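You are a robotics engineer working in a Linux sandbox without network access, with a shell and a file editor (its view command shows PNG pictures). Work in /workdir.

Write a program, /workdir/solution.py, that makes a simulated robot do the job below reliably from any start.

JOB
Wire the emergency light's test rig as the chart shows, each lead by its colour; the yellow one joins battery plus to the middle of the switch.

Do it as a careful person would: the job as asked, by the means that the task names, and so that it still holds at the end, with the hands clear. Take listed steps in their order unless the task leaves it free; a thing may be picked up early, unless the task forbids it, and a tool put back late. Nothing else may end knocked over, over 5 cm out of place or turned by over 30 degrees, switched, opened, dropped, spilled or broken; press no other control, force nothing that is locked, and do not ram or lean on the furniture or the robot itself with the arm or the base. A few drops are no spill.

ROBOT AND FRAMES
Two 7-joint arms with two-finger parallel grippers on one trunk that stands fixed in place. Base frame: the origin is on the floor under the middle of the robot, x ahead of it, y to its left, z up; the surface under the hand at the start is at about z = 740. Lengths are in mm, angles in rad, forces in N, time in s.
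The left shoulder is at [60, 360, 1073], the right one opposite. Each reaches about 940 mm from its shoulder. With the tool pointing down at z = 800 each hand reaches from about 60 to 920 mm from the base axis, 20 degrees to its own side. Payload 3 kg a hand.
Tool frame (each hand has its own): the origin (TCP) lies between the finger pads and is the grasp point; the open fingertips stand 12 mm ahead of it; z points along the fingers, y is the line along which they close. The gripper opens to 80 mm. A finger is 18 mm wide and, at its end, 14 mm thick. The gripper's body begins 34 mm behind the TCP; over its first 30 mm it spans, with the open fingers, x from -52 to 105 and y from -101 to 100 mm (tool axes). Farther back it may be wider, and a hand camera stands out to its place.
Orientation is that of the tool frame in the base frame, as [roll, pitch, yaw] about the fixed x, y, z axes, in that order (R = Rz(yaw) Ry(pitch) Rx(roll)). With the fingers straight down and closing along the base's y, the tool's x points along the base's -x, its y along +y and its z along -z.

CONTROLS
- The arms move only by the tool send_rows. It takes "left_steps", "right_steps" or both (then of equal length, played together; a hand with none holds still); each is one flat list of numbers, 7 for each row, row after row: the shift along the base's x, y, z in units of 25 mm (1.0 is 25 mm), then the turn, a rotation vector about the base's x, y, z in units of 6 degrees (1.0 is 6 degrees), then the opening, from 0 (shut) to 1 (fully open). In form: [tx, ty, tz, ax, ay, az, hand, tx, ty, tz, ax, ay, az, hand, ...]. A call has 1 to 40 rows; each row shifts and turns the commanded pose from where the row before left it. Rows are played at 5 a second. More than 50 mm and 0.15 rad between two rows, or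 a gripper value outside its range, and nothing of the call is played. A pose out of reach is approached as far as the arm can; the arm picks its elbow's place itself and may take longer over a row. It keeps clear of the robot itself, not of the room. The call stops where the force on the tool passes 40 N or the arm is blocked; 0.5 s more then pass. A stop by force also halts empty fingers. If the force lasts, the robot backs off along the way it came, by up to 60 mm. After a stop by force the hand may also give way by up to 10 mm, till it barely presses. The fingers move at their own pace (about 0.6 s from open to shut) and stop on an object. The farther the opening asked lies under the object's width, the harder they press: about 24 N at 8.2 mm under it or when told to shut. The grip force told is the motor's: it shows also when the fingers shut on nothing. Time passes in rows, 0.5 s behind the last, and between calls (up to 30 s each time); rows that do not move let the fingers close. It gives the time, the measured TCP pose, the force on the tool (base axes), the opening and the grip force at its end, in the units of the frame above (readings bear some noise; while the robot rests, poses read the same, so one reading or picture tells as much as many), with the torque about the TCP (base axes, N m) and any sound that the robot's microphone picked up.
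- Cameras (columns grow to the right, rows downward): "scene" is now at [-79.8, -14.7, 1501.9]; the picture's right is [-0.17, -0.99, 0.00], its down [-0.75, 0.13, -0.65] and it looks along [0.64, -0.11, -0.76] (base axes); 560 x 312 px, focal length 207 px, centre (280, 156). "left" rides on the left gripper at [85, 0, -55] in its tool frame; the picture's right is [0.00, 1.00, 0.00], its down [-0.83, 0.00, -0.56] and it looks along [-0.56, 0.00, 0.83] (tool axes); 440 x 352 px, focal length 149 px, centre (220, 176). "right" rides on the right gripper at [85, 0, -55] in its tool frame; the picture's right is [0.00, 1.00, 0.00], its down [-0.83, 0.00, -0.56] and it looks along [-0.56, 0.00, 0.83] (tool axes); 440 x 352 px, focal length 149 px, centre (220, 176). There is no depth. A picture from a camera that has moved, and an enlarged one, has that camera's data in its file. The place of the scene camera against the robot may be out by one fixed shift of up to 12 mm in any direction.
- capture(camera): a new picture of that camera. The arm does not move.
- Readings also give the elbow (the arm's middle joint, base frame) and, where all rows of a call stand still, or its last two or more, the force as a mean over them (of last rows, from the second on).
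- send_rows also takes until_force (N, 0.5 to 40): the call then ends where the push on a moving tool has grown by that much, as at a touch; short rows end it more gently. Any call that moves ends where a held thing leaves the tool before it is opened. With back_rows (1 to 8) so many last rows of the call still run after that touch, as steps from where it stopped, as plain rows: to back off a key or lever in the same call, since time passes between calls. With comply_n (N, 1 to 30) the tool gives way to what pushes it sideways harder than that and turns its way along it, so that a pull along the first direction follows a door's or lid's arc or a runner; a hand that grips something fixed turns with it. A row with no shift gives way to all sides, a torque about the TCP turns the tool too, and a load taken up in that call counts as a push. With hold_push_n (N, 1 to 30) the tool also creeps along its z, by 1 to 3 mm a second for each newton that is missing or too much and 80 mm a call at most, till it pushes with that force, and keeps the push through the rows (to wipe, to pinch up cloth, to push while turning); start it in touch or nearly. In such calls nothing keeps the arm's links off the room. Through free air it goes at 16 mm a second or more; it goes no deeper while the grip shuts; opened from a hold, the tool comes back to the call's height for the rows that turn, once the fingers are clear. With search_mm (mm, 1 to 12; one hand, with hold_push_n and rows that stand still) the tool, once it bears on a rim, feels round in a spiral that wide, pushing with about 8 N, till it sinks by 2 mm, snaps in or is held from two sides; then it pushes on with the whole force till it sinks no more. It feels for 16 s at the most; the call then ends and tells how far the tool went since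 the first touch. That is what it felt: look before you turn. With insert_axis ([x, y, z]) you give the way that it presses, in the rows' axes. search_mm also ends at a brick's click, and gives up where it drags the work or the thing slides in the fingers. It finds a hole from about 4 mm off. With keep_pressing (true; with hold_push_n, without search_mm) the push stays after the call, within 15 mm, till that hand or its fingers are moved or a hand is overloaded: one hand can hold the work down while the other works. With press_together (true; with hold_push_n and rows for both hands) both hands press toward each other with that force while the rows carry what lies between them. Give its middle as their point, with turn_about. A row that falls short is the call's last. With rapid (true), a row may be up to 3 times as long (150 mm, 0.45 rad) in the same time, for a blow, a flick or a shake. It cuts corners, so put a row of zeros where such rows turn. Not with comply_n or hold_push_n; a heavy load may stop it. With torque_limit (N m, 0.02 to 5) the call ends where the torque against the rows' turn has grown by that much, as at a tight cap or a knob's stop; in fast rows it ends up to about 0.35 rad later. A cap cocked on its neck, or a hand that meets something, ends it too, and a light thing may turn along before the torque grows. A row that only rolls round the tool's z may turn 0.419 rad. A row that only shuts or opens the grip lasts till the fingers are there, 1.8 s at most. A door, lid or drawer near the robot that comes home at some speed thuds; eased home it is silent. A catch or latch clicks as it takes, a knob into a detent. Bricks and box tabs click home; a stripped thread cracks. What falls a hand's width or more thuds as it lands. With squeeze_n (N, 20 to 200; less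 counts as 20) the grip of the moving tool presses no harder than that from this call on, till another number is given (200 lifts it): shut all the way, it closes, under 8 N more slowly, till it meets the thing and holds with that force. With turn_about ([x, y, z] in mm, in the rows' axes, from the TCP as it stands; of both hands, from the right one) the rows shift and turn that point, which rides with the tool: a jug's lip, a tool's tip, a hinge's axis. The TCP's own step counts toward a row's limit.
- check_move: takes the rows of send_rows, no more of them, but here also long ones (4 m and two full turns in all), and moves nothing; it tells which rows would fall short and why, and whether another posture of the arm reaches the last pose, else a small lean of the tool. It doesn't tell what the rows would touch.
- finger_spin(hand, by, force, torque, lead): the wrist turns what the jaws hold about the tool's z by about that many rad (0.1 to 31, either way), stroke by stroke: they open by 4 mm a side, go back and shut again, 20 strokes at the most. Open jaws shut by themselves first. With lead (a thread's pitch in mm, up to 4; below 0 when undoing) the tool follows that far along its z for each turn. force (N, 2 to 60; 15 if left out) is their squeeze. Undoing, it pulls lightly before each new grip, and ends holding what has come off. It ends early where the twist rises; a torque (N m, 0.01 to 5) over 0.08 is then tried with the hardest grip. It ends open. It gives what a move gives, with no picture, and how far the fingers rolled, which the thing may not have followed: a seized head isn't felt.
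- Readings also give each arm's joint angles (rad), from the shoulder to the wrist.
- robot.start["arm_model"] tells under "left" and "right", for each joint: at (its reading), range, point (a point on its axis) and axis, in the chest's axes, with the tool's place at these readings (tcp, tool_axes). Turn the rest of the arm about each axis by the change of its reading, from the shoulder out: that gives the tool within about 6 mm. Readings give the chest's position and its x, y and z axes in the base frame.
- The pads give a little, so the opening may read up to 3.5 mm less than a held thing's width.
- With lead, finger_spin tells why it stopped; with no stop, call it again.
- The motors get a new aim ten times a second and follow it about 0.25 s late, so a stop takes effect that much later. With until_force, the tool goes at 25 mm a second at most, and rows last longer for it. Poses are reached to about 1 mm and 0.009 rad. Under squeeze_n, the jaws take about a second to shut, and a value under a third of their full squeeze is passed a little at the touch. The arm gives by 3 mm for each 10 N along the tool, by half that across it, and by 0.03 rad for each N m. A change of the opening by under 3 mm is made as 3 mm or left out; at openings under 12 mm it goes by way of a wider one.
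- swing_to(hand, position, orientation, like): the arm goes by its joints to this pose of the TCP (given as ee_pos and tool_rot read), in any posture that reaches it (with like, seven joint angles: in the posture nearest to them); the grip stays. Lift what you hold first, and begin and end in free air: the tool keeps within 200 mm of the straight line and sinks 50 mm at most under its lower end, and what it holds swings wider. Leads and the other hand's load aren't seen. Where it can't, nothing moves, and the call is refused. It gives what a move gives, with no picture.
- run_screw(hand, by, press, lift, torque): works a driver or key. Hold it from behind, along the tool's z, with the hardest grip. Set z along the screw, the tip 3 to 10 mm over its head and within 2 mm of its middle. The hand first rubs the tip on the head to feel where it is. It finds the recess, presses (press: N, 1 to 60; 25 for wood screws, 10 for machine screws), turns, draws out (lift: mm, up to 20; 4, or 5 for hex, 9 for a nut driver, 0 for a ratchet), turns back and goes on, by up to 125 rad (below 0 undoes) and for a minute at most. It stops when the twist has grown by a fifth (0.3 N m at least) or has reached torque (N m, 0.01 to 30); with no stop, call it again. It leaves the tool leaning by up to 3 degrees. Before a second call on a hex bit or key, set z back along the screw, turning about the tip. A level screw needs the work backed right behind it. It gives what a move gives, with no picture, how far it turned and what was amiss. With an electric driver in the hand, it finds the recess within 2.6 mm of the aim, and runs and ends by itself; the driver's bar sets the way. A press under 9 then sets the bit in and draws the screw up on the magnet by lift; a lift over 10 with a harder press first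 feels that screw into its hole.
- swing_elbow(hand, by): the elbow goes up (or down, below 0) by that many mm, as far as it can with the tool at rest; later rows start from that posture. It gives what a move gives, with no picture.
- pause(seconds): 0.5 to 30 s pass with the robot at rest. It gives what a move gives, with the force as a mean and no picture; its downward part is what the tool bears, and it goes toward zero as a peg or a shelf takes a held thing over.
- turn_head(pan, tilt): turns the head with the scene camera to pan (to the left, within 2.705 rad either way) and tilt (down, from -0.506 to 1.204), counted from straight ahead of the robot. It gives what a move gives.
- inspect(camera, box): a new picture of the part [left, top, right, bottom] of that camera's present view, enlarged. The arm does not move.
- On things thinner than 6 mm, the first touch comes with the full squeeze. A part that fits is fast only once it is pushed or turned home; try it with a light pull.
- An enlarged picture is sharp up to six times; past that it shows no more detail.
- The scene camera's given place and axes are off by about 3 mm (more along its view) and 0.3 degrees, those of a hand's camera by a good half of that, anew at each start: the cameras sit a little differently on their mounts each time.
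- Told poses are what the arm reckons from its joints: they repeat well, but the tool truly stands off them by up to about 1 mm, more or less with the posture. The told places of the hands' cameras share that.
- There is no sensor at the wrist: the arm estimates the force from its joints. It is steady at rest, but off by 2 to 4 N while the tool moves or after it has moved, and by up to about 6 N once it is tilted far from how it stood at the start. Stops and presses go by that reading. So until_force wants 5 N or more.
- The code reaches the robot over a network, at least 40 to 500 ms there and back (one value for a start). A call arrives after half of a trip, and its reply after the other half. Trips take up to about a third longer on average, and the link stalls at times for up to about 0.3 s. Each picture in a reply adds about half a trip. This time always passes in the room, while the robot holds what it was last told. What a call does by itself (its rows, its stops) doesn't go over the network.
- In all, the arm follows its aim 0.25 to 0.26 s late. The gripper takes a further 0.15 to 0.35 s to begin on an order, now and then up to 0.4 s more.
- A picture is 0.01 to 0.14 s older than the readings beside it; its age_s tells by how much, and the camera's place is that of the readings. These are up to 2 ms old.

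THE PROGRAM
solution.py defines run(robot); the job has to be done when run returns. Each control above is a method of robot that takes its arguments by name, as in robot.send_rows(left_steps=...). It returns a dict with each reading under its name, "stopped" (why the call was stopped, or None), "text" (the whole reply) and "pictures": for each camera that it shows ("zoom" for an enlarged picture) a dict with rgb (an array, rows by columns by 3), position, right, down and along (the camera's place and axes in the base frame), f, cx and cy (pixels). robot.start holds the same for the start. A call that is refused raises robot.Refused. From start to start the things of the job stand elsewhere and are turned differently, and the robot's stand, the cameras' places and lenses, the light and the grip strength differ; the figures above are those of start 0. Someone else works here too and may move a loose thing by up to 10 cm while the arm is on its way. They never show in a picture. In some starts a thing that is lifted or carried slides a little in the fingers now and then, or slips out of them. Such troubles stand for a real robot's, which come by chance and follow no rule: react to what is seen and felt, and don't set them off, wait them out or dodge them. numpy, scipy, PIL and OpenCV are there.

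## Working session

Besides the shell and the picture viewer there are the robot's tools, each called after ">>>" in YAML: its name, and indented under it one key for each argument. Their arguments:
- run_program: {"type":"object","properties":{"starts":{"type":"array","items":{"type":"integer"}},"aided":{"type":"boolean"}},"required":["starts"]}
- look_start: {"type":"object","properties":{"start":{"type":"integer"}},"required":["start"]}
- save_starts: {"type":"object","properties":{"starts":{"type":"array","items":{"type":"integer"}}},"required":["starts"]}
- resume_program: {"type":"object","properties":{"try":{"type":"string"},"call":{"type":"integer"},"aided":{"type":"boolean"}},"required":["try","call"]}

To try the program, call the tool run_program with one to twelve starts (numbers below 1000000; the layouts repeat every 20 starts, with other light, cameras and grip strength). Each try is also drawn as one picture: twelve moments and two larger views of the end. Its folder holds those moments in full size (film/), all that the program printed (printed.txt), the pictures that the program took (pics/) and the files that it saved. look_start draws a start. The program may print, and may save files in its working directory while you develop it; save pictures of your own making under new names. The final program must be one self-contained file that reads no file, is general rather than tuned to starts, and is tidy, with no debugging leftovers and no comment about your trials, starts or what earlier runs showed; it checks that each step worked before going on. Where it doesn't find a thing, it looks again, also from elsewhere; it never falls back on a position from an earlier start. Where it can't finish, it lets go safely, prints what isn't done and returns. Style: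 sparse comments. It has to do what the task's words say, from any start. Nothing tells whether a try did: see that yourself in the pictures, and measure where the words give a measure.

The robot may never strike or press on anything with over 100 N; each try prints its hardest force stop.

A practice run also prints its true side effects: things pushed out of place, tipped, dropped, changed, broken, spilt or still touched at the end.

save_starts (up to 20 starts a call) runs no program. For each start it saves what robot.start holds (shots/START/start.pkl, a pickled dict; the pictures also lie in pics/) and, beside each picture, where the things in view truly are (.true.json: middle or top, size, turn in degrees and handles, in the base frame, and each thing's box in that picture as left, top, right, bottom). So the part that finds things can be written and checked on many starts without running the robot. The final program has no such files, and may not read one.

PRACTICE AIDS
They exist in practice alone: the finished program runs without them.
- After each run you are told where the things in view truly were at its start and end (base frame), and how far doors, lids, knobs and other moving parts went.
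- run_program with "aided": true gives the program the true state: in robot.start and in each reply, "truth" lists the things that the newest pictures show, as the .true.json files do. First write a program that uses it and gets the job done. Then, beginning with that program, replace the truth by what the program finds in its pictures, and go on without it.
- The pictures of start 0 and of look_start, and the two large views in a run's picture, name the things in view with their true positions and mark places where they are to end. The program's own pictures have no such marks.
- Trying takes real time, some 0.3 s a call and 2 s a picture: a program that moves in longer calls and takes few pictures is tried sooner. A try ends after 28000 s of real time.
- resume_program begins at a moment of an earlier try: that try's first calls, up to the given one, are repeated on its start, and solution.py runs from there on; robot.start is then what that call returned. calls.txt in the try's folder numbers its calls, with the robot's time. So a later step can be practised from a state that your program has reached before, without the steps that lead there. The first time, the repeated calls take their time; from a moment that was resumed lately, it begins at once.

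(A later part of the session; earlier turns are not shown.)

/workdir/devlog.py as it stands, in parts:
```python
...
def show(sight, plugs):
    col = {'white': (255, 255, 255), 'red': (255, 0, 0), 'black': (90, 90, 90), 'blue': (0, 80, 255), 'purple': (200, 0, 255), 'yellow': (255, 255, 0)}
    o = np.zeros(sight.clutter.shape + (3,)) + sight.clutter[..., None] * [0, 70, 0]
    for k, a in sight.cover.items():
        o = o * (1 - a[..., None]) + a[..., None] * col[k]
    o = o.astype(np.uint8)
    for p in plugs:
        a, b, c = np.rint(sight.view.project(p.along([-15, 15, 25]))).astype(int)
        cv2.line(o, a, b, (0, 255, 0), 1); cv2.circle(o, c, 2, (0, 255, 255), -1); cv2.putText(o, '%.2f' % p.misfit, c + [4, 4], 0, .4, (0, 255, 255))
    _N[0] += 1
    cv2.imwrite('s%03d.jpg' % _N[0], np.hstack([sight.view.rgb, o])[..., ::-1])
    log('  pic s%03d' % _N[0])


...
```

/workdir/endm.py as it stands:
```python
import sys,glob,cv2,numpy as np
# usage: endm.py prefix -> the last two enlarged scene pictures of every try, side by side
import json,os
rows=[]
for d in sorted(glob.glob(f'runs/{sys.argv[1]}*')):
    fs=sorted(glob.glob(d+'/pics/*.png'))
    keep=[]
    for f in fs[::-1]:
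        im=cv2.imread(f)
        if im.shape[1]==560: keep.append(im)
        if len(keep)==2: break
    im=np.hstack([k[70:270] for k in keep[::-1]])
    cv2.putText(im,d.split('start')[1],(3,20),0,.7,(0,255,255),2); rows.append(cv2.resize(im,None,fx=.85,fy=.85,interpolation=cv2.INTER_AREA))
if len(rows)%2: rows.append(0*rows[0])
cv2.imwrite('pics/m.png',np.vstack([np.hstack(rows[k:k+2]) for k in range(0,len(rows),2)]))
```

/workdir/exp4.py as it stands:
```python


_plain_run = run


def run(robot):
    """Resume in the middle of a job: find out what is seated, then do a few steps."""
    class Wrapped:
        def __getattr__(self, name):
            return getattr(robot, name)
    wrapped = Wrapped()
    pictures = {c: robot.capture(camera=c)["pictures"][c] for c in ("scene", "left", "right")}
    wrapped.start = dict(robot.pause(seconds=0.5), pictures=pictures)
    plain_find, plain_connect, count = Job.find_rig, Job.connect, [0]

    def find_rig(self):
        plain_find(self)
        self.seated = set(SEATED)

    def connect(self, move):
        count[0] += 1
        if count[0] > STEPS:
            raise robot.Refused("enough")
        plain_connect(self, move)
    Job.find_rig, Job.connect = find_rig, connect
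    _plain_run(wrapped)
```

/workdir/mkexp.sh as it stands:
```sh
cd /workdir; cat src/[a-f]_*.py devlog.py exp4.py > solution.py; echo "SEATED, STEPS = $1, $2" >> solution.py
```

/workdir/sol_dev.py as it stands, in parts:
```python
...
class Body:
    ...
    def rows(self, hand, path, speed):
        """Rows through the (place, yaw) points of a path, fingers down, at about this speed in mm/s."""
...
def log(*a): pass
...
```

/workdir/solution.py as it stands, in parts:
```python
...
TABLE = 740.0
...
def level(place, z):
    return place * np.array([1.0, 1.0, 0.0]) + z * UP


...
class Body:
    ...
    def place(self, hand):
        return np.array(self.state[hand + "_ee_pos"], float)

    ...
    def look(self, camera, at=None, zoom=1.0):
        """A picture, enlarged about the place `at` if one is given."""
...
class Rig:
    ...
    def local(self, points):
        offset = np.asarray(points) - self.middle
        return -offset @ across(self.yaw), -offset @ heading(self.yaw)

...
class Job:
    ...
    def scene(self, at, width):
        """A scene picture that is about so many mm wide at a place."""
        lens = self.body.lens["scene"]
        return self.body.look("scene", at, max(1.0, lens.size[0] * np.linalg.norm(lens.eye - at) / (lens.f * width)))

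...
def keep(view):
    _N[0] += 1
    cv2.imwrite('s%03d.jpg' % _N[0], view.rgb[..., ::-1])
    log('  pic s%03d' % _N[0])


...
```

```bash
cd /workdir && python rep.py 036 | grep -v '| plug\|| grasp'; python endm.py 036
```

```text
036_start123 END 14 [0, 0, 0, 0, 0, 0, 0] bl5 bl6 bl0 re1^ bl3 re2 pu10 pu8 bl11 bl12 wh9 wh4 ye7 ye13
036_start129 END 14 [0, 0, 0, 0, 0, 0, 0] bl0 re2^ re1 bl3 bl5 bl6 pu8 pu10 bl12 bl11 wh9 wh4 ye7 ye13
     401.3 white 9 | set down [-350.  105.] 10.0 [-3.9 -0.1 21.9]
036_start40 END 14 [1, 1, 0, 0, 0, 1, 0] re1^ bl0 re2 re2 bl0! bl5 bl6 pu8 pu10 bl11 bl12 bl3 ye7 ye13 wh9 wh9 wh4
     86.2 red 2 | TROUBLE the fingers did not get hold of a plug alone
     149.4 black 0 | * 163.2 pop None
     457.9 white 9 | set down [-210.  175.] 8.3 [-3.9  2.8 18.9]
036_start41 END 14 [0, 0, 0, 0, 0, 0, 0] re2 bl3^ re1 bl0 bl5 bl6 pu8 pu10 bl11 bl12 wh9 wh4 ye7 ye13
036_start42 END 14 [0, 0, 0, 0, 0, 0, 0] re2 re1 bl0^ bl3 pu8 pu10 bl6 bl5 bl11 bl12 wh9 wh4 ye7 ye13
036_start45 END 14 [0, 0, 0, 0, 0, 0, 0] pu8 pu10 re2 re1 bl0 bl3 bl5 bl6 bl12 bl11 ye7 ye13 wh9 wh4
036_start46 END 14 [0, 0, 0, 0, 0, 0, 0] bl0 re2^ bl3 re1 pu10 pu8 bl5 bl6 bl11 bl12 wh9 wh4 ye7 ye13
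036_start47 END 14 [0, 0, 0, 0, 0, 0, 0] re2 bl3^ re1 bl0 bl5 bl6 pu8 pu10 bl12 bl11 wh9 wh4 ye7 ye13
036_start50 END 14 [0, 0, 5, 0, 0, 0, 0] re2 re1 bl0 bl3 bl5^ bl6 pu8 pu10 bl11 bl12 bl6 bl6 bl5! bl6 bl6 wh9 wh4 ye7 ye13
     174.5 blue 6 | TROUBLE the fingers did not get hold of a plug alone
     316.4 blue 6 | TROUBLE the fingers did not get hold of a plug alone
     316.4 blue 6 | sweep
     349.6 blue 6 | TROUBLE the fingers did not get hold of a plug alone
     349.6 blue 6 | sweep
     379.4 blue 5 | * 394.0 pop None
     379.4 blue 5 | sweep
     433.2 blue 6 | TROUBLE the fingers did not get hold of a plug alone
     433.2 blue 6 | sweep
     473.5 blue 6 | set down [ 0. 85.] 8.7 [-3.3 -4.2 16.2]
036_start51 END 14 [0, 0, 0, 1, 0, 0, 0] re2 re1 bl0 bl3 bl5 bl6 pu10 pu10! bl12 bl11 pu8 wh9 wh4 ye7 ye13
     40.2 red 1 | set down [-220.  145.] 9.6 [-8.8 -0.7 26.5]
     77.5 black 0 | set down [-120.  135.] 10.0 [-6.6  5.1 27.2]
     246.7 purple 10 | * 259.6 pop None
036_start56 END 14 [0, 0, 0, 0, 0, 0, 0] bl3 bl0 re2 re1 bl5 bl6 pu10 pu8 bl11 bl12 wh9 wh4 ye7 ye13
036_start59 END 14 [0, 0, 0, 0, 0, 0, 0] re1 re2 bl0 bl3 bl5 bl6 pu8 pu10 bl11 bl12 wh9 wh4 ye7 ye13
     410.9 yellow 13 | set down [180. 195.] 9.4 [-5.5 -3.5 25. ]
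```

View /workdir/pics/m.png

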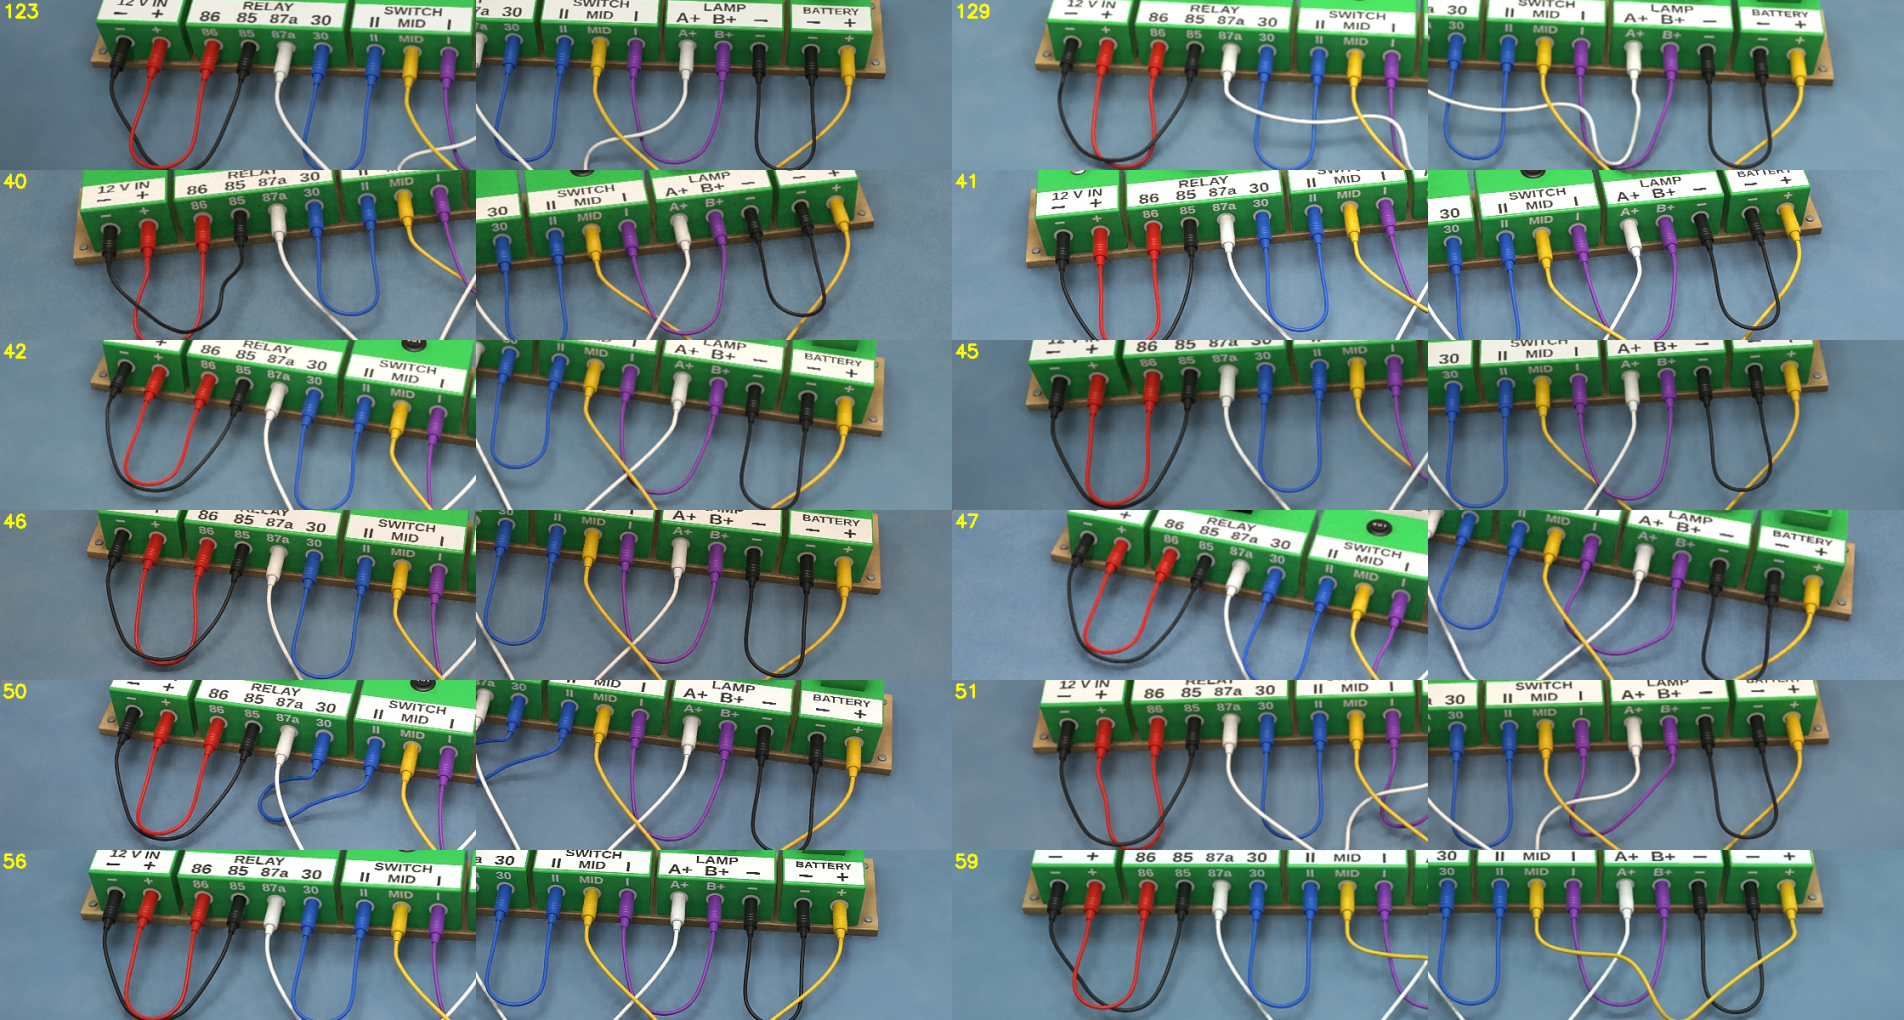

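```bash
cd /workdir && grep -v 'pic s' runs/036_start50/log.txt | awk '/^== 174.5/,/^== 2[0-9][0-9]/;/^== 316.4/,/^== 5[0-9][0-9]/' | grep -v '^socket\|^ring\|^eased\|^sweep\|^posture' | cut -c1-130; python - <<'EOF'
import cv2,numpy as np
d='runs/036_start50/'; L=open(d+'log.txt').read().split('\n'); rows=[]
for k,l in enumerate(L):
    if l.startswith('==') and 'blue 6' in l:
        n=int(L[k-1].split()[1][1:]); ims=[]
        for j in range(3):
            im=cv2.imread(d+'s%03d.jpg'%(n+j)); im=im[:,:im.shape[1]//2]
            im=cv2.resize(im[40:216,150:370],(440,352),interpolation=cv2.INTER_CUBIC) if j==0 else im
            ims.append(cv2.resize(im,None,fx=.65,fy=.65,interpolation=cv2.INTER_AREA))
        im=np.hstack(ims); cv2.putText(im,l[:22],(3,14),0,.5,(0,255,255),1); rows.append(im)
if len(rows)%2: rows.append(0*rows[0])
cv2.imwrite('pics/m.png',np.vstack([np.hstack(rows[k:k+2]) for k in range(0,len(rows),2)]))
EOF
```

```text
== 174.5 blue 6 [-33.28  23.94] yaw 0.52 
plug [-33.19  23.9 ] 746.05 yaw 0.5 pitch -0.05 misfit 0.09
grasp left [556.33 148.1  756.2 ] 0.0 rev False direct True cost 71.55 op 32.0 entry -24
landed [532.4 147.5 758. ] [ 0.1 -1.7  1.5] 31.6
   * 190.1 None stopped in row 3 (left hand): the force on the tool changed by as much as was asked; the commanded pose now li 
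down [537.8 147.7 757.8] [-2.6 -0.6  0.2] 31.6
TROUBLE the fingers did not get hold of a plug alone
== 195.2 purple 8 [ 83.47 145.26] yaw -0.31 
plug [ 84.24 145.16] 746.4 yaw -0.32 pitch -0.01 misfit 0.01
grasp left [441.21  36.17 754.2 ] -0.32 rev False direct True cost 34.99 op 24.0 entry 12
landed [453.   32.5 756. ] [-0.1 -0.2  0.7] 23.6
down [441.7  36.4 754.4] [-0.4 -0.3 -0.1] 23.6
shut [440.7  36.3 754.3] [-0.9 -0.2  0.8] 10.8
   * 222.6 snap None 
push [47.52 17.85] -1.5 28.52 8.3 10.8 [-17.8   3.8   1.3]
== 227.4 purple 10 [129.42 135.37] yaw -1.44 
== 316.4 blue 6 [-33.46  23.83] yaw 0.52 
plug [-33.19  23.94] 746.86 yaw 0.53 pitch -0.0 misfit 0.04
grasp right [556.4  147.89 754.2 ] 0.03 rev False direct True cost 87.65 op 27.0 entry -12
landed [545.1 148.4 757.8] [-0.4 -1.1  3.4] 26.4
   * 332.4 None stopped in row 3 (right hand): the force on the tool changed by as much as was asked; the commanded pose now l 
down [546.8 147.5 756.4] [-1.2 -0.8  0.4] 26.4
TROUBLE the fingers did not get hold of a plug alone
== 349.6 blue 6 [-33.12  24.03] yaw 0.53 
plug [-33.24  24.  ] 745.36 yaw 0.49 pitch -0.06 misfit 0.08
grasp left [556.2  148.24 756.2 ] -0.01 rev False direct True cost 86.01 op 27.0 entry 0
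down [556.6 146.3 759. ] [-3.3 -3.1  6.3] 26.0
TROUBLE the fingers did not get hold of a plug alone
== 379.4 blue 5 [0 0] yaw 0 RELAY
down [569.6 181.8 784. ] [-1.1 -0.8  0.2] 19.5
shut [569.6 182.  784. ] [-1.7 -0.5 -0.3] 10.5
   * 394.0 pop None 
pulled 10.5 [ 0.  -0.1  0.5]
   * 418.0 snap None 
push [-62.18  18.03] 0.3 28.33 8.0 10.5 [-17.4   3.3   5.5]
== 433.2 blue 6 [-38.91  31.14] yaw 0.55 
plug [-38.83  31.37] 746.91 yaw 0.54 pitch 0.01 misfit 0.07
grasp right [555.05 156.97 754.2 ] 0.04 rev False direct True cost 129.54 op 32.0 entry -80
landed [475.  153.1 757.2] [ 1.8 -0.2  1. ] 31.6
   * 454.5 None stopped in row 15 (right hand): the force on the tool changed by as much as was asked; the commanded pose now  
down [535.8 156.3 755.8] [-0.8  0.6 -0.6] 31.9
TROUBLE the fingers did not get hold of a plug alone
== 473.5 blue 6 [-14.29  27.9 ] yaw -0.54 
plug [-14.09  26.96] 746.29 yaw -0.57 pitch 0.04 misfit 0.04
grasp right [559.54 135.41 756.2 ] -0.07 rev False direct True cost 91.33 op 32.0 entry -12
landed [548.2 136.6 756.9] [ 1.2 -0.3  0.4] 31.6
down [558.7 135.4 756.1] [0.1 0.4 0.1] 31.6
shut [558.8 135.5 756.3] [ 0.9  0.6 -0.2] 10.5
set down [ 0. 85.] 8.7 [-3.3 -4.2 16.2]
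   * 509.8 snap None 
push [-16.28  18.32] 0.2 28.67 8.7 10.5 [-14.1  -5.6   7.2]
== 515.8 white 9 [-287.59  114.87] yaw 0.46 
```

View /workdir/pics/m.png

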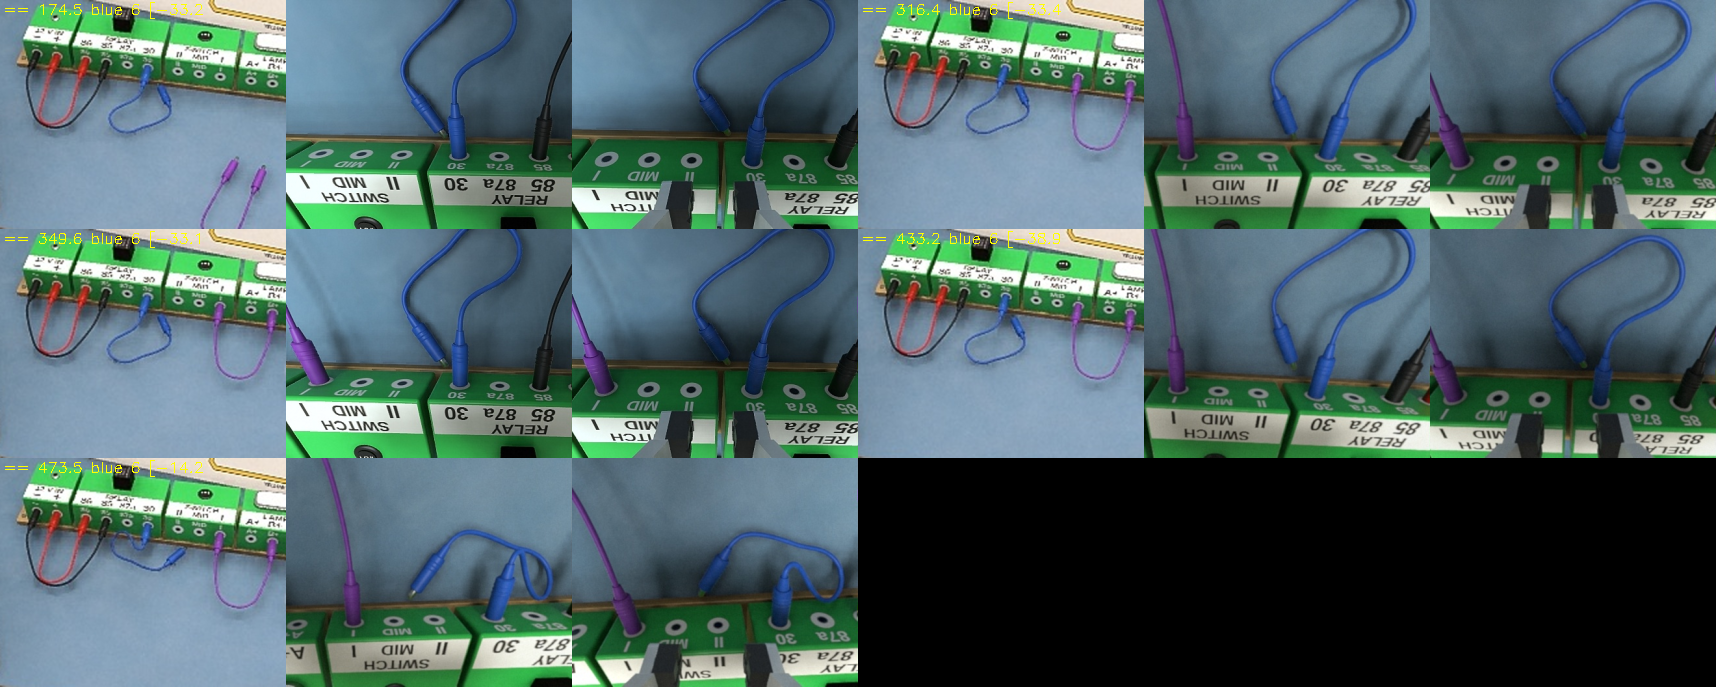

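```bash
cd /workdir && cat > t23.py <<'EOF'
import glob,re,numpy as np
U=np.array([0, 32, 78, 110, 142, 174, 220, 252, 284, 330, 362, 394, 440, 472]) - 236.0
pair={1:2,2:1,0:3,3:0,5:6,6:5,8:10,10:8,11:12,12:11,4:9,9:4,7:13,13:7}
out={'LIFT':[],'RELAY':[],'drag':[]}
for d in sorted(glob.glob('runs/026*')+glob.glob('runs/027*')+glob.glob('runs/036*')):
    L=open(d+'/log.txt').read().split('\n'); S=[]
    for l in L:
        if l.startswith('=='):
            x=re.findall(r'-?\d+\.?\d*',l); S.append(dict(t=float(x[0]),s=int(x[1]),u=float(x[2]),v=float(x[3]),yaw=float(x[4]),way=l.split()[-1] if l.split()[-1] in('LIFT','RELAY','ASIDE') else 'drag',ok=False))
        if 'snap' in l and S: S[-1]['ok']=True
    seated=set()
    for k,s in enumerate(S):
        if s['ok'] and pair[s['s']] not in seated and s['s'] not in (4,9,7,13):
            n=next((m for m in S[k+1:] if m['s'] in (pair[s['s']],s['s'])),None)
            inw=np.sign(pair[s['s']]-s['s'])
            if n: out[s['way']].append((d[5:].replace('_start',':'),s['s'],round(inw*(s['u']-U[s['s']])),round(s['v']),round(-inw*s['yaw'],1),'->',round(inw*(n['u']-U[s['s']])) if n['way']!='RELAY' else 'R',round(n['v']),round(-inw*n['yaw'],1)))
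        if s['ok']: seated.add(s['s'])
for w in ('LIFT','RELAY'):
    print(w,len(out[w]))
    for r in sorted(out[w],key=lambda r:r[7]): print('  ',*r)
print('drag',len(out['drag']))
for r in sorted(out['drag'],key=lambda r:r[7])[:14]: print('  ',*r)
EOF
python t23.py
```

```text
LIFT 34
   036:50 5 137 65 0.0 -> 29 24 -0.5
   026:103 8 6 63 0.4 -> 114 28 0.4
   026:110 5 137 64 0.0 -> 45 29 -0.3
   027:117 1 -58 145 0.2 -> 71 83 0.6
   027:115 0 164 69 -0.4 -> 65 105 0.7
   036:46 2 30 94 0.5 -> 70 111 1.6
   026:107 12 54 192 -0.3 -> 62 120 1.0
   027:93 5 40 154 0.6 -> 52 126 0.8
   026:103 1 -47 161 0.2 -> 66 131 1.2
   027:113 5 39 154 0.6 -> 58 136 1.1
   036:40 1 -2 169 -0.4 -> -1 141 2.0
   026:100 1 -1 169 -0.4 -> 7 143 1.8
   026:107 3 -22 144 0.2 -> 22 154 0.8
   027:99 1 6 82 0.4 -> 19 154 1.8
   027:111 10 -81 63 -0.0 -> 84 172 2.4
   027:114 5 19 170 0.1 -> 99 177 1.8
   026:94 5 18 170 0.1 -> 84 183 1.9
   026:108 1 -40 177 -0.1 -> 49 192 2.0
   036:129 2 57 54 -0.1 -> 51 193 1.8
   026:101 3 -44 56 0.2 -> 61 194 1.8
   027:114 3 -5 52 0.3 -> 64 195 1.8
   026:107 8 40 64 0.3 -> 30 197 2.2
   026:102 0 122 161 0.3 -> 61 198 1.9
   026:94 3 -4 52 0.3 -> 65 198 1.9
   026:107 5 54 127 -0.4 -> 53 201 2.2
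   036:123 1 -47 161 0.2 -> 49 201 2.2
   036:41 3 -44 57 0.2 -> 61 201 1.9
   036:42 0 122 162 0.3 -> 61 202 2.0
   026:105 6 -40 154 0.3 -> 54 205 2.2
   027:118 1 4 84 0.4 -> 43 206 2.3
   026:106 2 30 94 0.5 -> 44 208 2.2
   026:109 1 -62 47 0.2 -> 59 208 2.2
   036:47 3 -22 145 0.2 -> 60 208 2.0
   027:112 0 122 133 -0.6 -> 69 209 2.0
RELAY 5
   027:114 11 -158 0 -0.0 -> 87 24 0.2
   036:50 5 62 0 -0.0 -> 23 31 -0.6
   027:96 2 -158 0 0.0 -> 10 159 -1.9
   036:51 10 126 0 0.0 -> 79 165 2.4
   036:40 0 236 0 -0.0 -> 97 185 2.5
drag 146
   027:114 11 2 177 -0.4 -> R 0 -0.0
   036:40 0 88 79 0.4 -> R 0 -0.0
   036:51 10 -81 62 -0.0 -> R 0 0.0
   026:104 5 5 88 -0.6 -> 45 38 0.1
   027:117 0 74 78 -0.5 -> 110 42 0.6
   027:112 1 7 64 -0.3 -> 50 45 0.2
   026:110 11 31 51 -0.1 -> 75 46 0.4
   027:113 11 27 52 -0.1 -> 72 47 0.4
   027:93 11 28 51 -0.1 -> 72 47 0.4
   027:117 8 28 52 -0.0 -> 73 48 0.4
   027:116 11 15 66 -0.2 -> 59 49 0.4
   036:50 11 31 53 -0.0 -> 74 49 0.4
   036:56 11 16 65 -0.2 -> 60 49 0.3
   027:96 11 15 66 -0.3 -> 59 51 0.3
```

```bash
cd /workdir && grep '^==' runs/036_start50/log.txt | sed -n '5p;14,15p'; awk '$2>127 && $2<136 || $2>376 && $2<382' runs/036_start50/calls.txt | head -20; cat > exp7.py <<'EOF'


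_plain_move = Job.move


def _move(self, hand, path, speed=200.0):
    _plain_move(self, hand, path, speed)
    if speed == 95:
        here = self.body.place(hand)
        keep(self.scene(level(here, TABLE + 0.4 * (here[2] - TABLE)), 750))
        keep(self.body.look(hand))
        log("leg", np.array(self.rig.local(here)), here[2] - TABLE)


Job.move = _move
EOF
sh mkexp.sh "[0,1,2,3]" 1; cat exp7.py >> solution.py
```

```text
== 130.2 blue 5 [74.55 64.57] yaw -0.03 LIFT
== 433.2 blue 6 [-38.91  31.14] yaw 0.55 
== 473.5 blue 6 [-14.29  27.9 ] yaw -0.54 
76 127.5 s send_rows
77 130.2 s send_rows
78 130.4 s inspect
214 376.4 s inspect
215 379.4 s send_rows
```

>>> resume_program:
  try: "036_start50"
  call: 77

```text
start 50: the program ran to its end; ended at 170 s after 35 calls; force stops 0; side effects: none; picture: runs/037_start50/film.png
truly, at the start (base frame, mm): white patch lead middle [367.0, 382.0, 742.0]; white plug middle [452.0, 451.0, 746.0], turned -64.0 degrees; white plug middle [473.0, 408.0, 746.0], turned -64.0 degrees; red patch lead middle [460.0, 320.0, 743.0]; red plug middle [532.0, 339.0, 746.0], turned -94.0 degrees; red plug middle [529.0, 291.0, 746.0], turned -94.0 degrees; black patch lead middle [460.0, 215.0, 743.0]; black plug middle [537.0, 235.0, 746.0], turned -93.0 degrees; black plug middle [534.0, 187.0, 746.0], turned -93.0 degrees; blue patch lead middle [468.0, 51.0, 743.0]; blue plug middle [524.0, 46.0, 746.0], turned -91.0 degrees; blue plug middle [523.0, -3.0, 746.0], turned -91.0 degrees; purple patch lead middle [372.0, 35.0, 743.0]; purple plug middle [446.0, 42.0, 746.0], turned -103.0 degrees; purple plug middle [435.0, -4.0, 746.0], turned -103.0 degrees; black patch lead middle [466.0, -96.0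, 743.0]
truly, at the end (base frame, mm): white patch lead middle [367.0, 382.0, 742.0]; white plug middle [452.0, 451.0, 746.0], turned -64.0 degrees; white plug middle [473.0, 408.0, 746.0], turned -64.0 degrees; red patch lead middle [503.0, 300.0, 770.0]; red plug middle [573.0, 324.0, 776.0], turned -90.0 degrees; red plug middle [573.0, 278.0, 776.0], turned -90.0 degrees; black patch lead middle [502.0, 301.0, 765.0]; black plug middle [573.0, 356.0, 776.0], turned -90.0 degrees; black plug middle [573.0, 246.0, 776.0], turned -90.0 degrees; blue patch lead middle [468.0, 51.0, 743.0]; blue plug middle [524.0, 46.0, 746.0], turned -91.0 degrees; blue plug middle [523.0, -3.0, 746.0], turned -91.0 degrees; purple patch lead middle [372.0, 35.0, 743.0]; purple plug middle [446.0, 42.0, 746.0], turned -103.0 degrees; purple plug middle [435.0, -4.0, 746.0], turned -103.0 degrees; black patch lead middle [492.0, -53.0, 756.0]
Stopped: enough
Not done: the blue lead is not plugged into relay 30.
Not done: the blue lead is not plugged into switch II.
Not done: the purple lead is not plugged into switch I.
Not done: the purple lead is not plugged into lamp B+.
Not done: the black lead is not plugged into battery -.
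Not done: the white lead is not plugged into relay 87a.
Not done: the white lead is not plugged into lamp A+.
Not done: the yellow lead is not plugged into switch MID.
Not done: the yellow lead is not plugged into battery +.
```

```bash
cd /workdir && cat > legs.py <<'EOF'
import sys,cv2,numpy as np
d='runs/'+sys.argv[1]+'/'; L=open(d+'log.txt').read().split('\n'); ims=[]
for k,l in enumerate(L):
    if l.startswith('leg'):
        a=cv2.imread(d+L[k-2].split()[1]+'.jpg')[:,100:460]; b=cv2.imread(d+L[k-1].split()[1]+'.jpg')
        im=np.vstack([a,cv2.resize(b,(360,288),interpolation=cv2.INTER_AREA)[:190]]); cv2.putText(im,l,(3,14),0,.5,(0,0,255),1); ims.append(im)
while len(ims)%5: ims.append(0*ims[0])
cv2.imwrite('pics/m.png',np.vstack([np.hstack(ims[k:k+5]) for k in range(0,len(ims),5)]))
print([l for l in L if l.startswith(('==','TROU'))])
EOF
python legs.py 037_start50
```

```text
['== 140.0 black 11 [188.8   53.44] yaw 0.04 ', '== 169.8 black 12 [232.94  48.18] yaw -0.45 ']
```

View /workdir/pics/m.png

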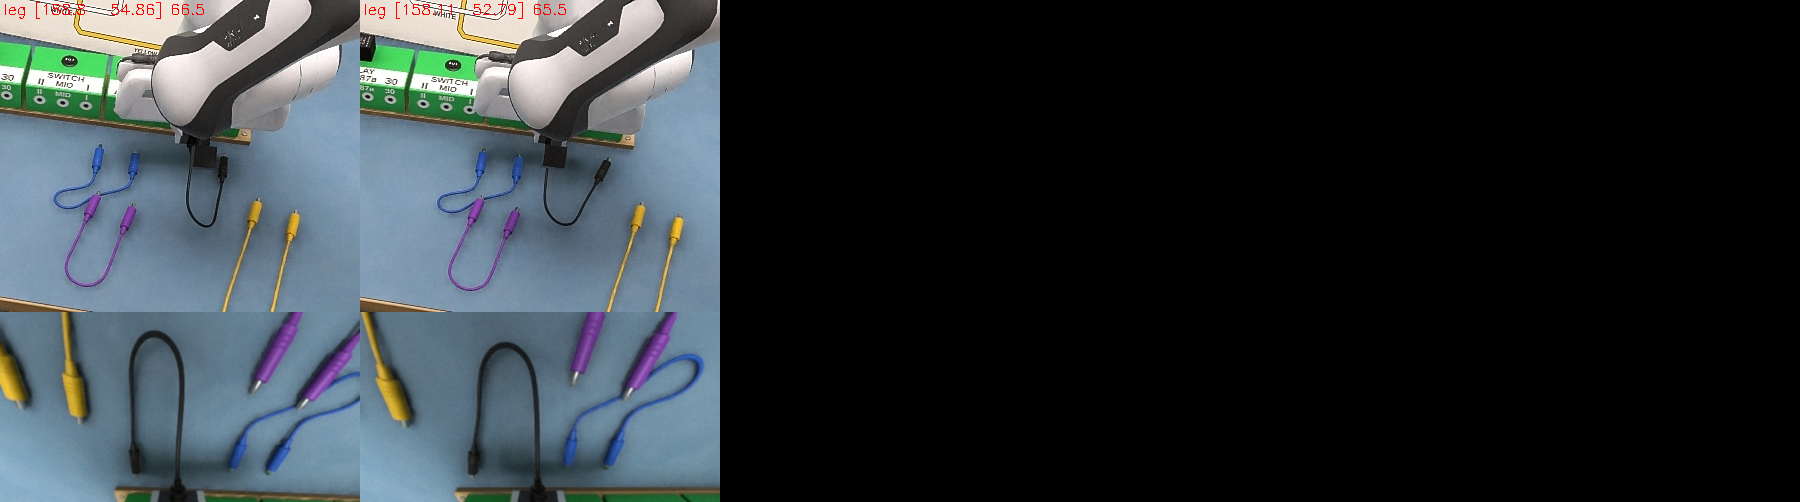

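```bash
cd /workdir && cat >> exp7.py <<'EOF'
_plain_next = next_move


def next_move(rig, stages, setbacks):
    stage = next(s for s in stages if FORCE in s.lead.sockets)
    moves = [m for m in stage.moves if m.socket == FORCE and m.way == "lifted"]
    return moves[0] if moves else _plain_next(rig, stages, setbacks)
EOF
sh mkexp.sh "[0,1,2,3]" 1; cat exp7.py >> solution.py; echo "FORCE = 5" >> solution.py; sed -i 's/^    _plain_run(wrapped)/    import io, contextlib\n    with contextlib.redirect_stdout(io.StringIO()):\n        _plain_run(wrapped)/' exp4.py solution.py
```

```text
(no output)
```

>>> resume_program:
  try: "036_start50"
  call: 77

```text
start 50: the program ran to its end; ended at 234 s after 95 calls; force stops 0; side effects: none; picture: runs/038_start50/film.png
truly, at the start (base frame, mm): white patch lead middle [367.0, 382.0, 742.0]; white plug middle [452.0, 451.0, 746.0], turned -64.0 degrees; white plug middle [473.0, 408.0, 746.0], turned -64.0 degrees; red patch lead middle [460.0, 320.0, 743.0]; red plug middle [532.0, 339.0, 746.0], turned -94.0 degrees; red plug middle [529.0, 291.0, 746.0], turned -94.0 degrees; black patch lead middle [460.0, 215.0, 743.0]; black plug middle [537.0, 235.0, 746.0], turned -93.0 degrees; black plug middle [534.0, 187.0, 746.0], turned -93.0 degrees; blue patch lead middle [468.0, 51.0, 743.0]; blue plug middle [524.0, 46.0, 746.0], turned -91.0 degrees; blue plug middle [523.0, -3.0, 746.0], turned -91.0 degrees; purple patch lead middle [372.0, 35.0, 743.0]; purple plug middle [446.0, 42.0, 746.0], turned -103.0 degrees; purple plug middle [435.0, -4.0, 746.0], turned -103.0 degrees; black patch lead middle [466.0, -96.0, 743.0]
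truly, at the end (base frame, mm): white patch lead middle [367.0, 382.0, 742.0]; white plug middle [452.0, 451.0, 746.0], turned -64.0 degrees; white plug middle [473.0, 408.0, 746.0], turned -64.0 degrees; red patch lead middle [503.0, 300.0, 770.0]; red plug middle [573.0, 324.0, 776.0], turned -90.0 degrees; red plug middle [573.0, 278.0, 776.0], turned -90.0 degrees; black patch lead middle [502.0, 301.0, 765.0]; black plug middle [573.0, 356.0, 776.0], turned -90.0 degrees; black plug middle [573.0, 246.0, 776.0], turned -90.0 degrees; blue patch lead middle [485.0, 214.0, 755.0]; blue plug middle [573.0, 182.0, 776.0], turned -90.0 degrees; blue plug middle [403.0, 171.0, 746.0], turned 168.0 degrees; purple patch lead middle [371.0, 34.0, 743.0]; purple plug middle [444.0, 36.0, 746.0], turned -109.0 degrees; purple plug middle [435.0, -4.0, 746.0], turned -103.0 degrees; black patch lead middle [466.0, -96.0, 743.0]
```

```bash
cd /workdir && python legs.py 038_start50
```

```text
['== 140.0 blue 5 [74.32 64.95] yaw -0.03 LIFT', '== 187.0 blue 5 [0 0] yaw 0 RELAY', '== 233.5 purple 8 [ 83.51 145.41] yaw -0.33 ']
```

View /workdir/pics/m.png

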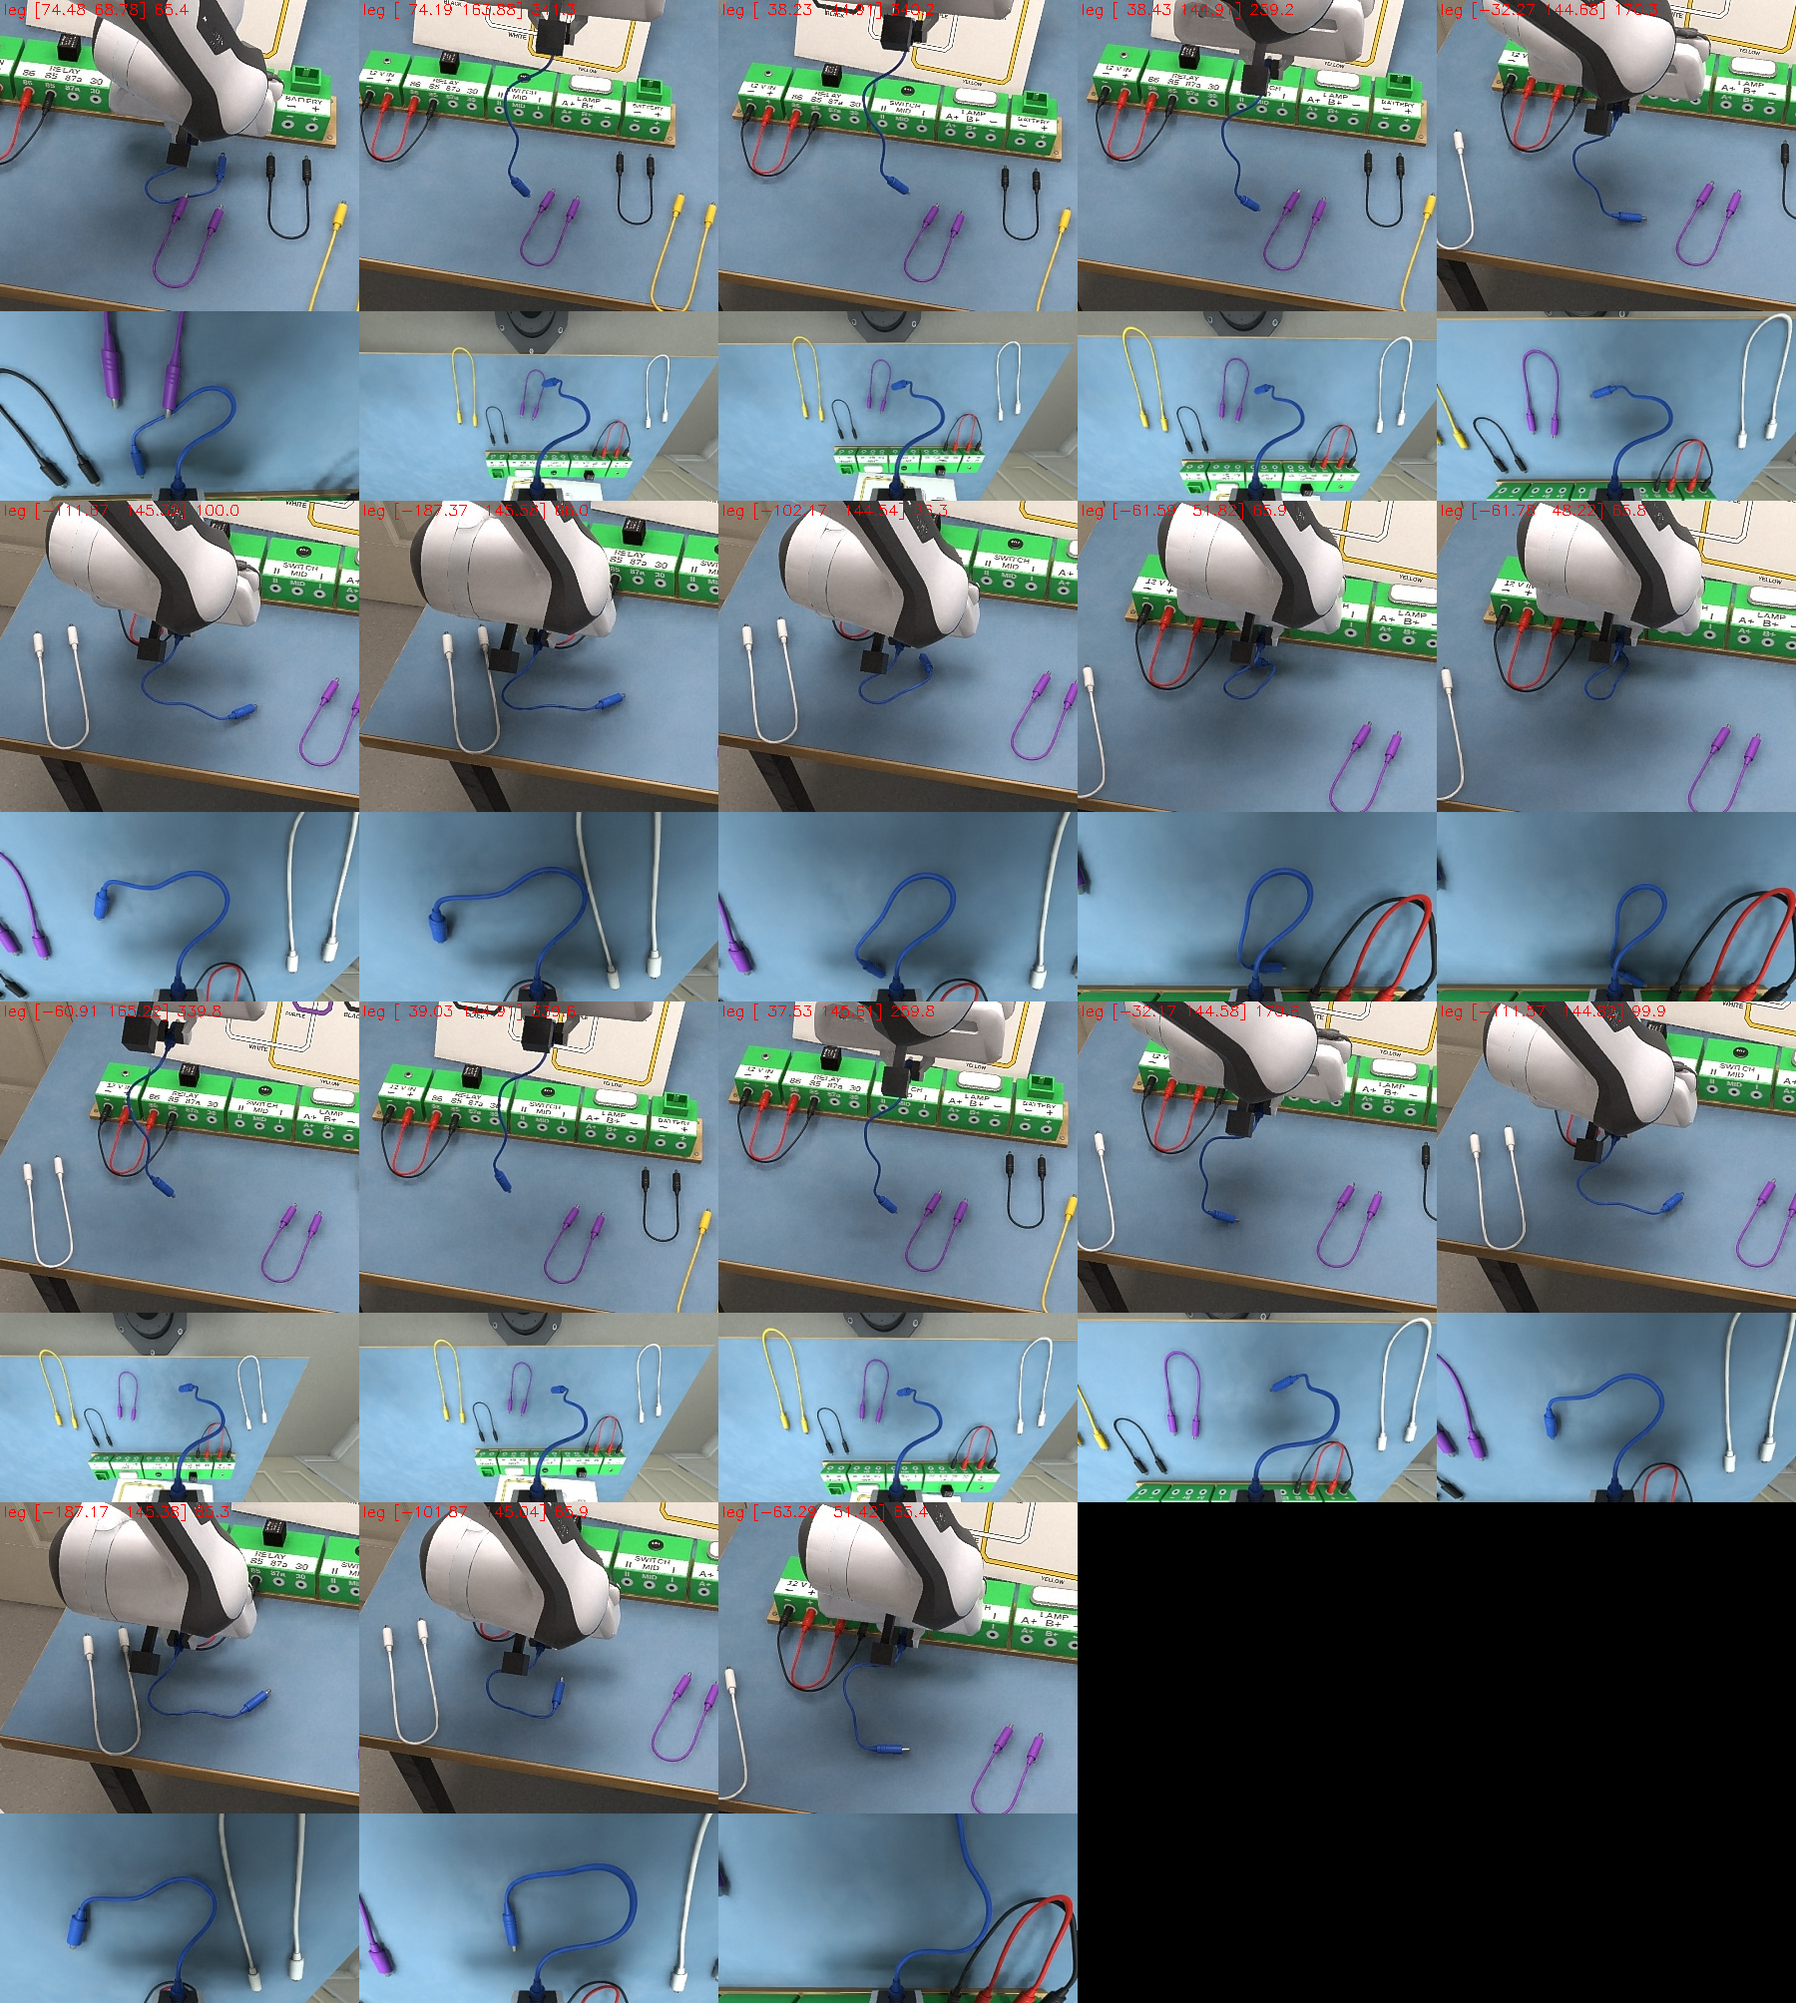

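```bash
cd /workdir && cat > exp7.py <<'EOF'


_plain_move = Job.move


def _tell(self, hand):
    r = self.body.robot.capture(camera="scene")
    things = r.get("truth")
    things = things["things"] if isinstance(things, dict) else things
    here = self.body.place(hand)
    near = [t for t in things if t["name"] == COLOUR + " plug" and np.linalg.norm(np.array(t["centre"]) - here) > 20]
    return [(round(r["t"], 1) if "t" in r else 0, *np.rint(self.rig.local(np.array(t["centre"]))).astype(int).tolist(), int(t["centre"][2] - 746), t.get("tilt"), t.get("yaw")) for t in near]


def _move(self, hand, path, speed=200.0):
    _plain_move(self, hand, path, speed)
    if speed == 95:
        here = self.body.place(hand)
        out = [_tell(self, hand)]
        for wait in WAITS:
            self.body.robot.pause(seconds=wait)
            out.append(_tell(self, hand))
        log("leg", np.rint(self.rig.local(here)), int(here[2] - TABLE), str(out))


Job.move = _move
_plain_next = next_move


def next_move(rig, stages, setbacks):
    stage = next(s for s in stages if FORCE in s.lead.sockets)
    moves = [m for m in stage.moves if m.socket == FORCE and m.way == "lifted"]
    return moves[0] if moves else _plain_next(rig, stages, setbacks)
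EOF
sh mkexp.sh "[0,1,2,3]" 1; cat exp7.py >> solution.py; echo "FORCE, COLOUR, WAITS = 5, 'blue', (1, 2)" >> solution.py
```

```text
(no output)
```

>>> resume_program:
  try: "036_start50"
  call: 77
  aided: true

```text
start 50: the program ran to its end; ended at 230 s after 83 calls; force stops 0; side effects: none; picture: runs/039_start50/film.png
truly, at the start (base frame, mm): white patch lead middle [367.0, 382.0, 742.0]; white plug middle [452.0, 451.0, 746.0], turned -64.0 degrees; white plug middle [473.0, 408.0, 746.0], turned -64.0 degrees; red patch lead middle [460.0, 320.0, 743.0]; red plug middle [532.0, 339.0, 746.0], turned -94.0 degrees; red plug middle [529.0, 291.0, 746.0], turned -94.0 degrees; black patch lead middle [460.0, 215.0, 743.0]; black plug middle [537.0, 235.0, 746.0], turned -93.0 degrees; black plug middle [534.0, 187.0, 746.0], turned -93.0 degrees; blue patch lead middle [468.0, 51.0, 743.0]; blue plug middle [524.0, 46.0, 746.0], turned -91.0 degrees; blue plug middle [523.0, -3.0, 746.0], turned -91.0 degrees; purple patch lead middle [372.0, 35.0, 743.0]; purple plug middle [446.0, 42.0, 746.0], turned -103.0 degrees; purple plug middle [435.0, -4.0, 746.0], turned -103.0 degrees; black patch lead middle [466.0, -96.0, 743.0]
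truly, at the end (base frame, mm): white patch lead middle [367.0, 382.0, 742.0]; white plug middle [452.0, 451.0, 746.0], turned -64.0 degrees; white plug middle [473.0, 408.0, 746.0], turned -64.0 degrees; red patch lead middle [503.0, 300.0, 770.0]; red plug middle [573.0, 324.0, 776.0], turned -90.0 degrees; red plug middle [573.0, 278.0, 776.0], turned -90.0 degrees; black patch lead middle [502.0, 301.0, 765.0]; black plug middle [573.0, 356.0, 776.0], turned -90.0 degrees; black plug middle [573.0, 246.0, 776.0], turned -90.0 degrees; blue patch lead middle [490.0, 205.0, 756.0]; blue plug middle [573.0, 182.0, 776.0], turned -90.0 degrees; blue plug middle [448.0, 139.0, 746.0], turned -150.0 degrees; purple patch lead middle [371.0, 34.0, 743.0]; purple plug middle [444.0, 37.0, 746.0], turned -107.0 degrees; purple plug middle [435.0, -4.0, 746.0], turned -103.0 degrees; black patch lead middle [466.0, -96.0, 743.0]
```

```bash
cd /workdir && grep '^leg\|^==' runs/039_start50/log.txt
```

```text
== 141.0 blue 5 [74.5  64.36] yaw -0.03 LIFT
leg [74. 68.] 66 [[(0, 123, 66, 0, 90, -91.0)], [(0, 123, 66, 0, 90, -91.0)], [(0, 123, 66, 0, 90, -91.0)]]
leg [ 74. 166.] 339 [[(0, 49, 246, 152, 26, 118.0)], [(0, 60, 229, 148, 32, 117.0)], [(0, 60, 228, 148, 32, 117.0)]]
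leg [ 38. 145.] 339 [[(0, 43, 215, 152, 36, 129.0)], [(0, 30, 206, 149, 34, 118.0)], [(0, 28, 205, 148, 34, 117.0)]]
leg [ 38. 145.] 259 [[(0, 30, 206, 69, 35, 119.0)], [(0, 28, 205, 68, 34, 117.0)], [(0, 28, 205, 68, 34, 117.0)]]
leg [-32. 145.] 169 [[(0, 0, 206, 5, 68, 147.0)], [(0, 0, 206, 5, 68, 144.0)], [(0, 0, 206, 5, 68, 144.0)]]
leg [-112.  144.] 100 [[(0, -22, 201, 5, 68, -137.0)], [(0, -28, 200, 5, 68, -135.0)], [(0, -28, 200, 5, 68, -135.0)]]
leg [-187.  146.] 65 [[(0, -87, 191, 5, 68, -124.0)], [(0, -99, 183, 5, 68, -116.0)], [(0, -99, 183, 5, 68, -117.0)]]
leg [-103.  145.] 65 [[(0, -69, 147, 5, 68, -66.0)], [(0, -73, 125, 4, 73, -64.0)], [(0, -68, 135, 0, 90, -70.0)]]
leg [-62.  53.] 67 [[(0, -58, 129, 0, 90, -104.0)], [(0, -57, 129, 0, 90, -108.0)], [(0, -57, 129, 0, 90, -108.0)]]
== 229.8 blue 6 [-19.22 140.92] yaw -1.06 
```

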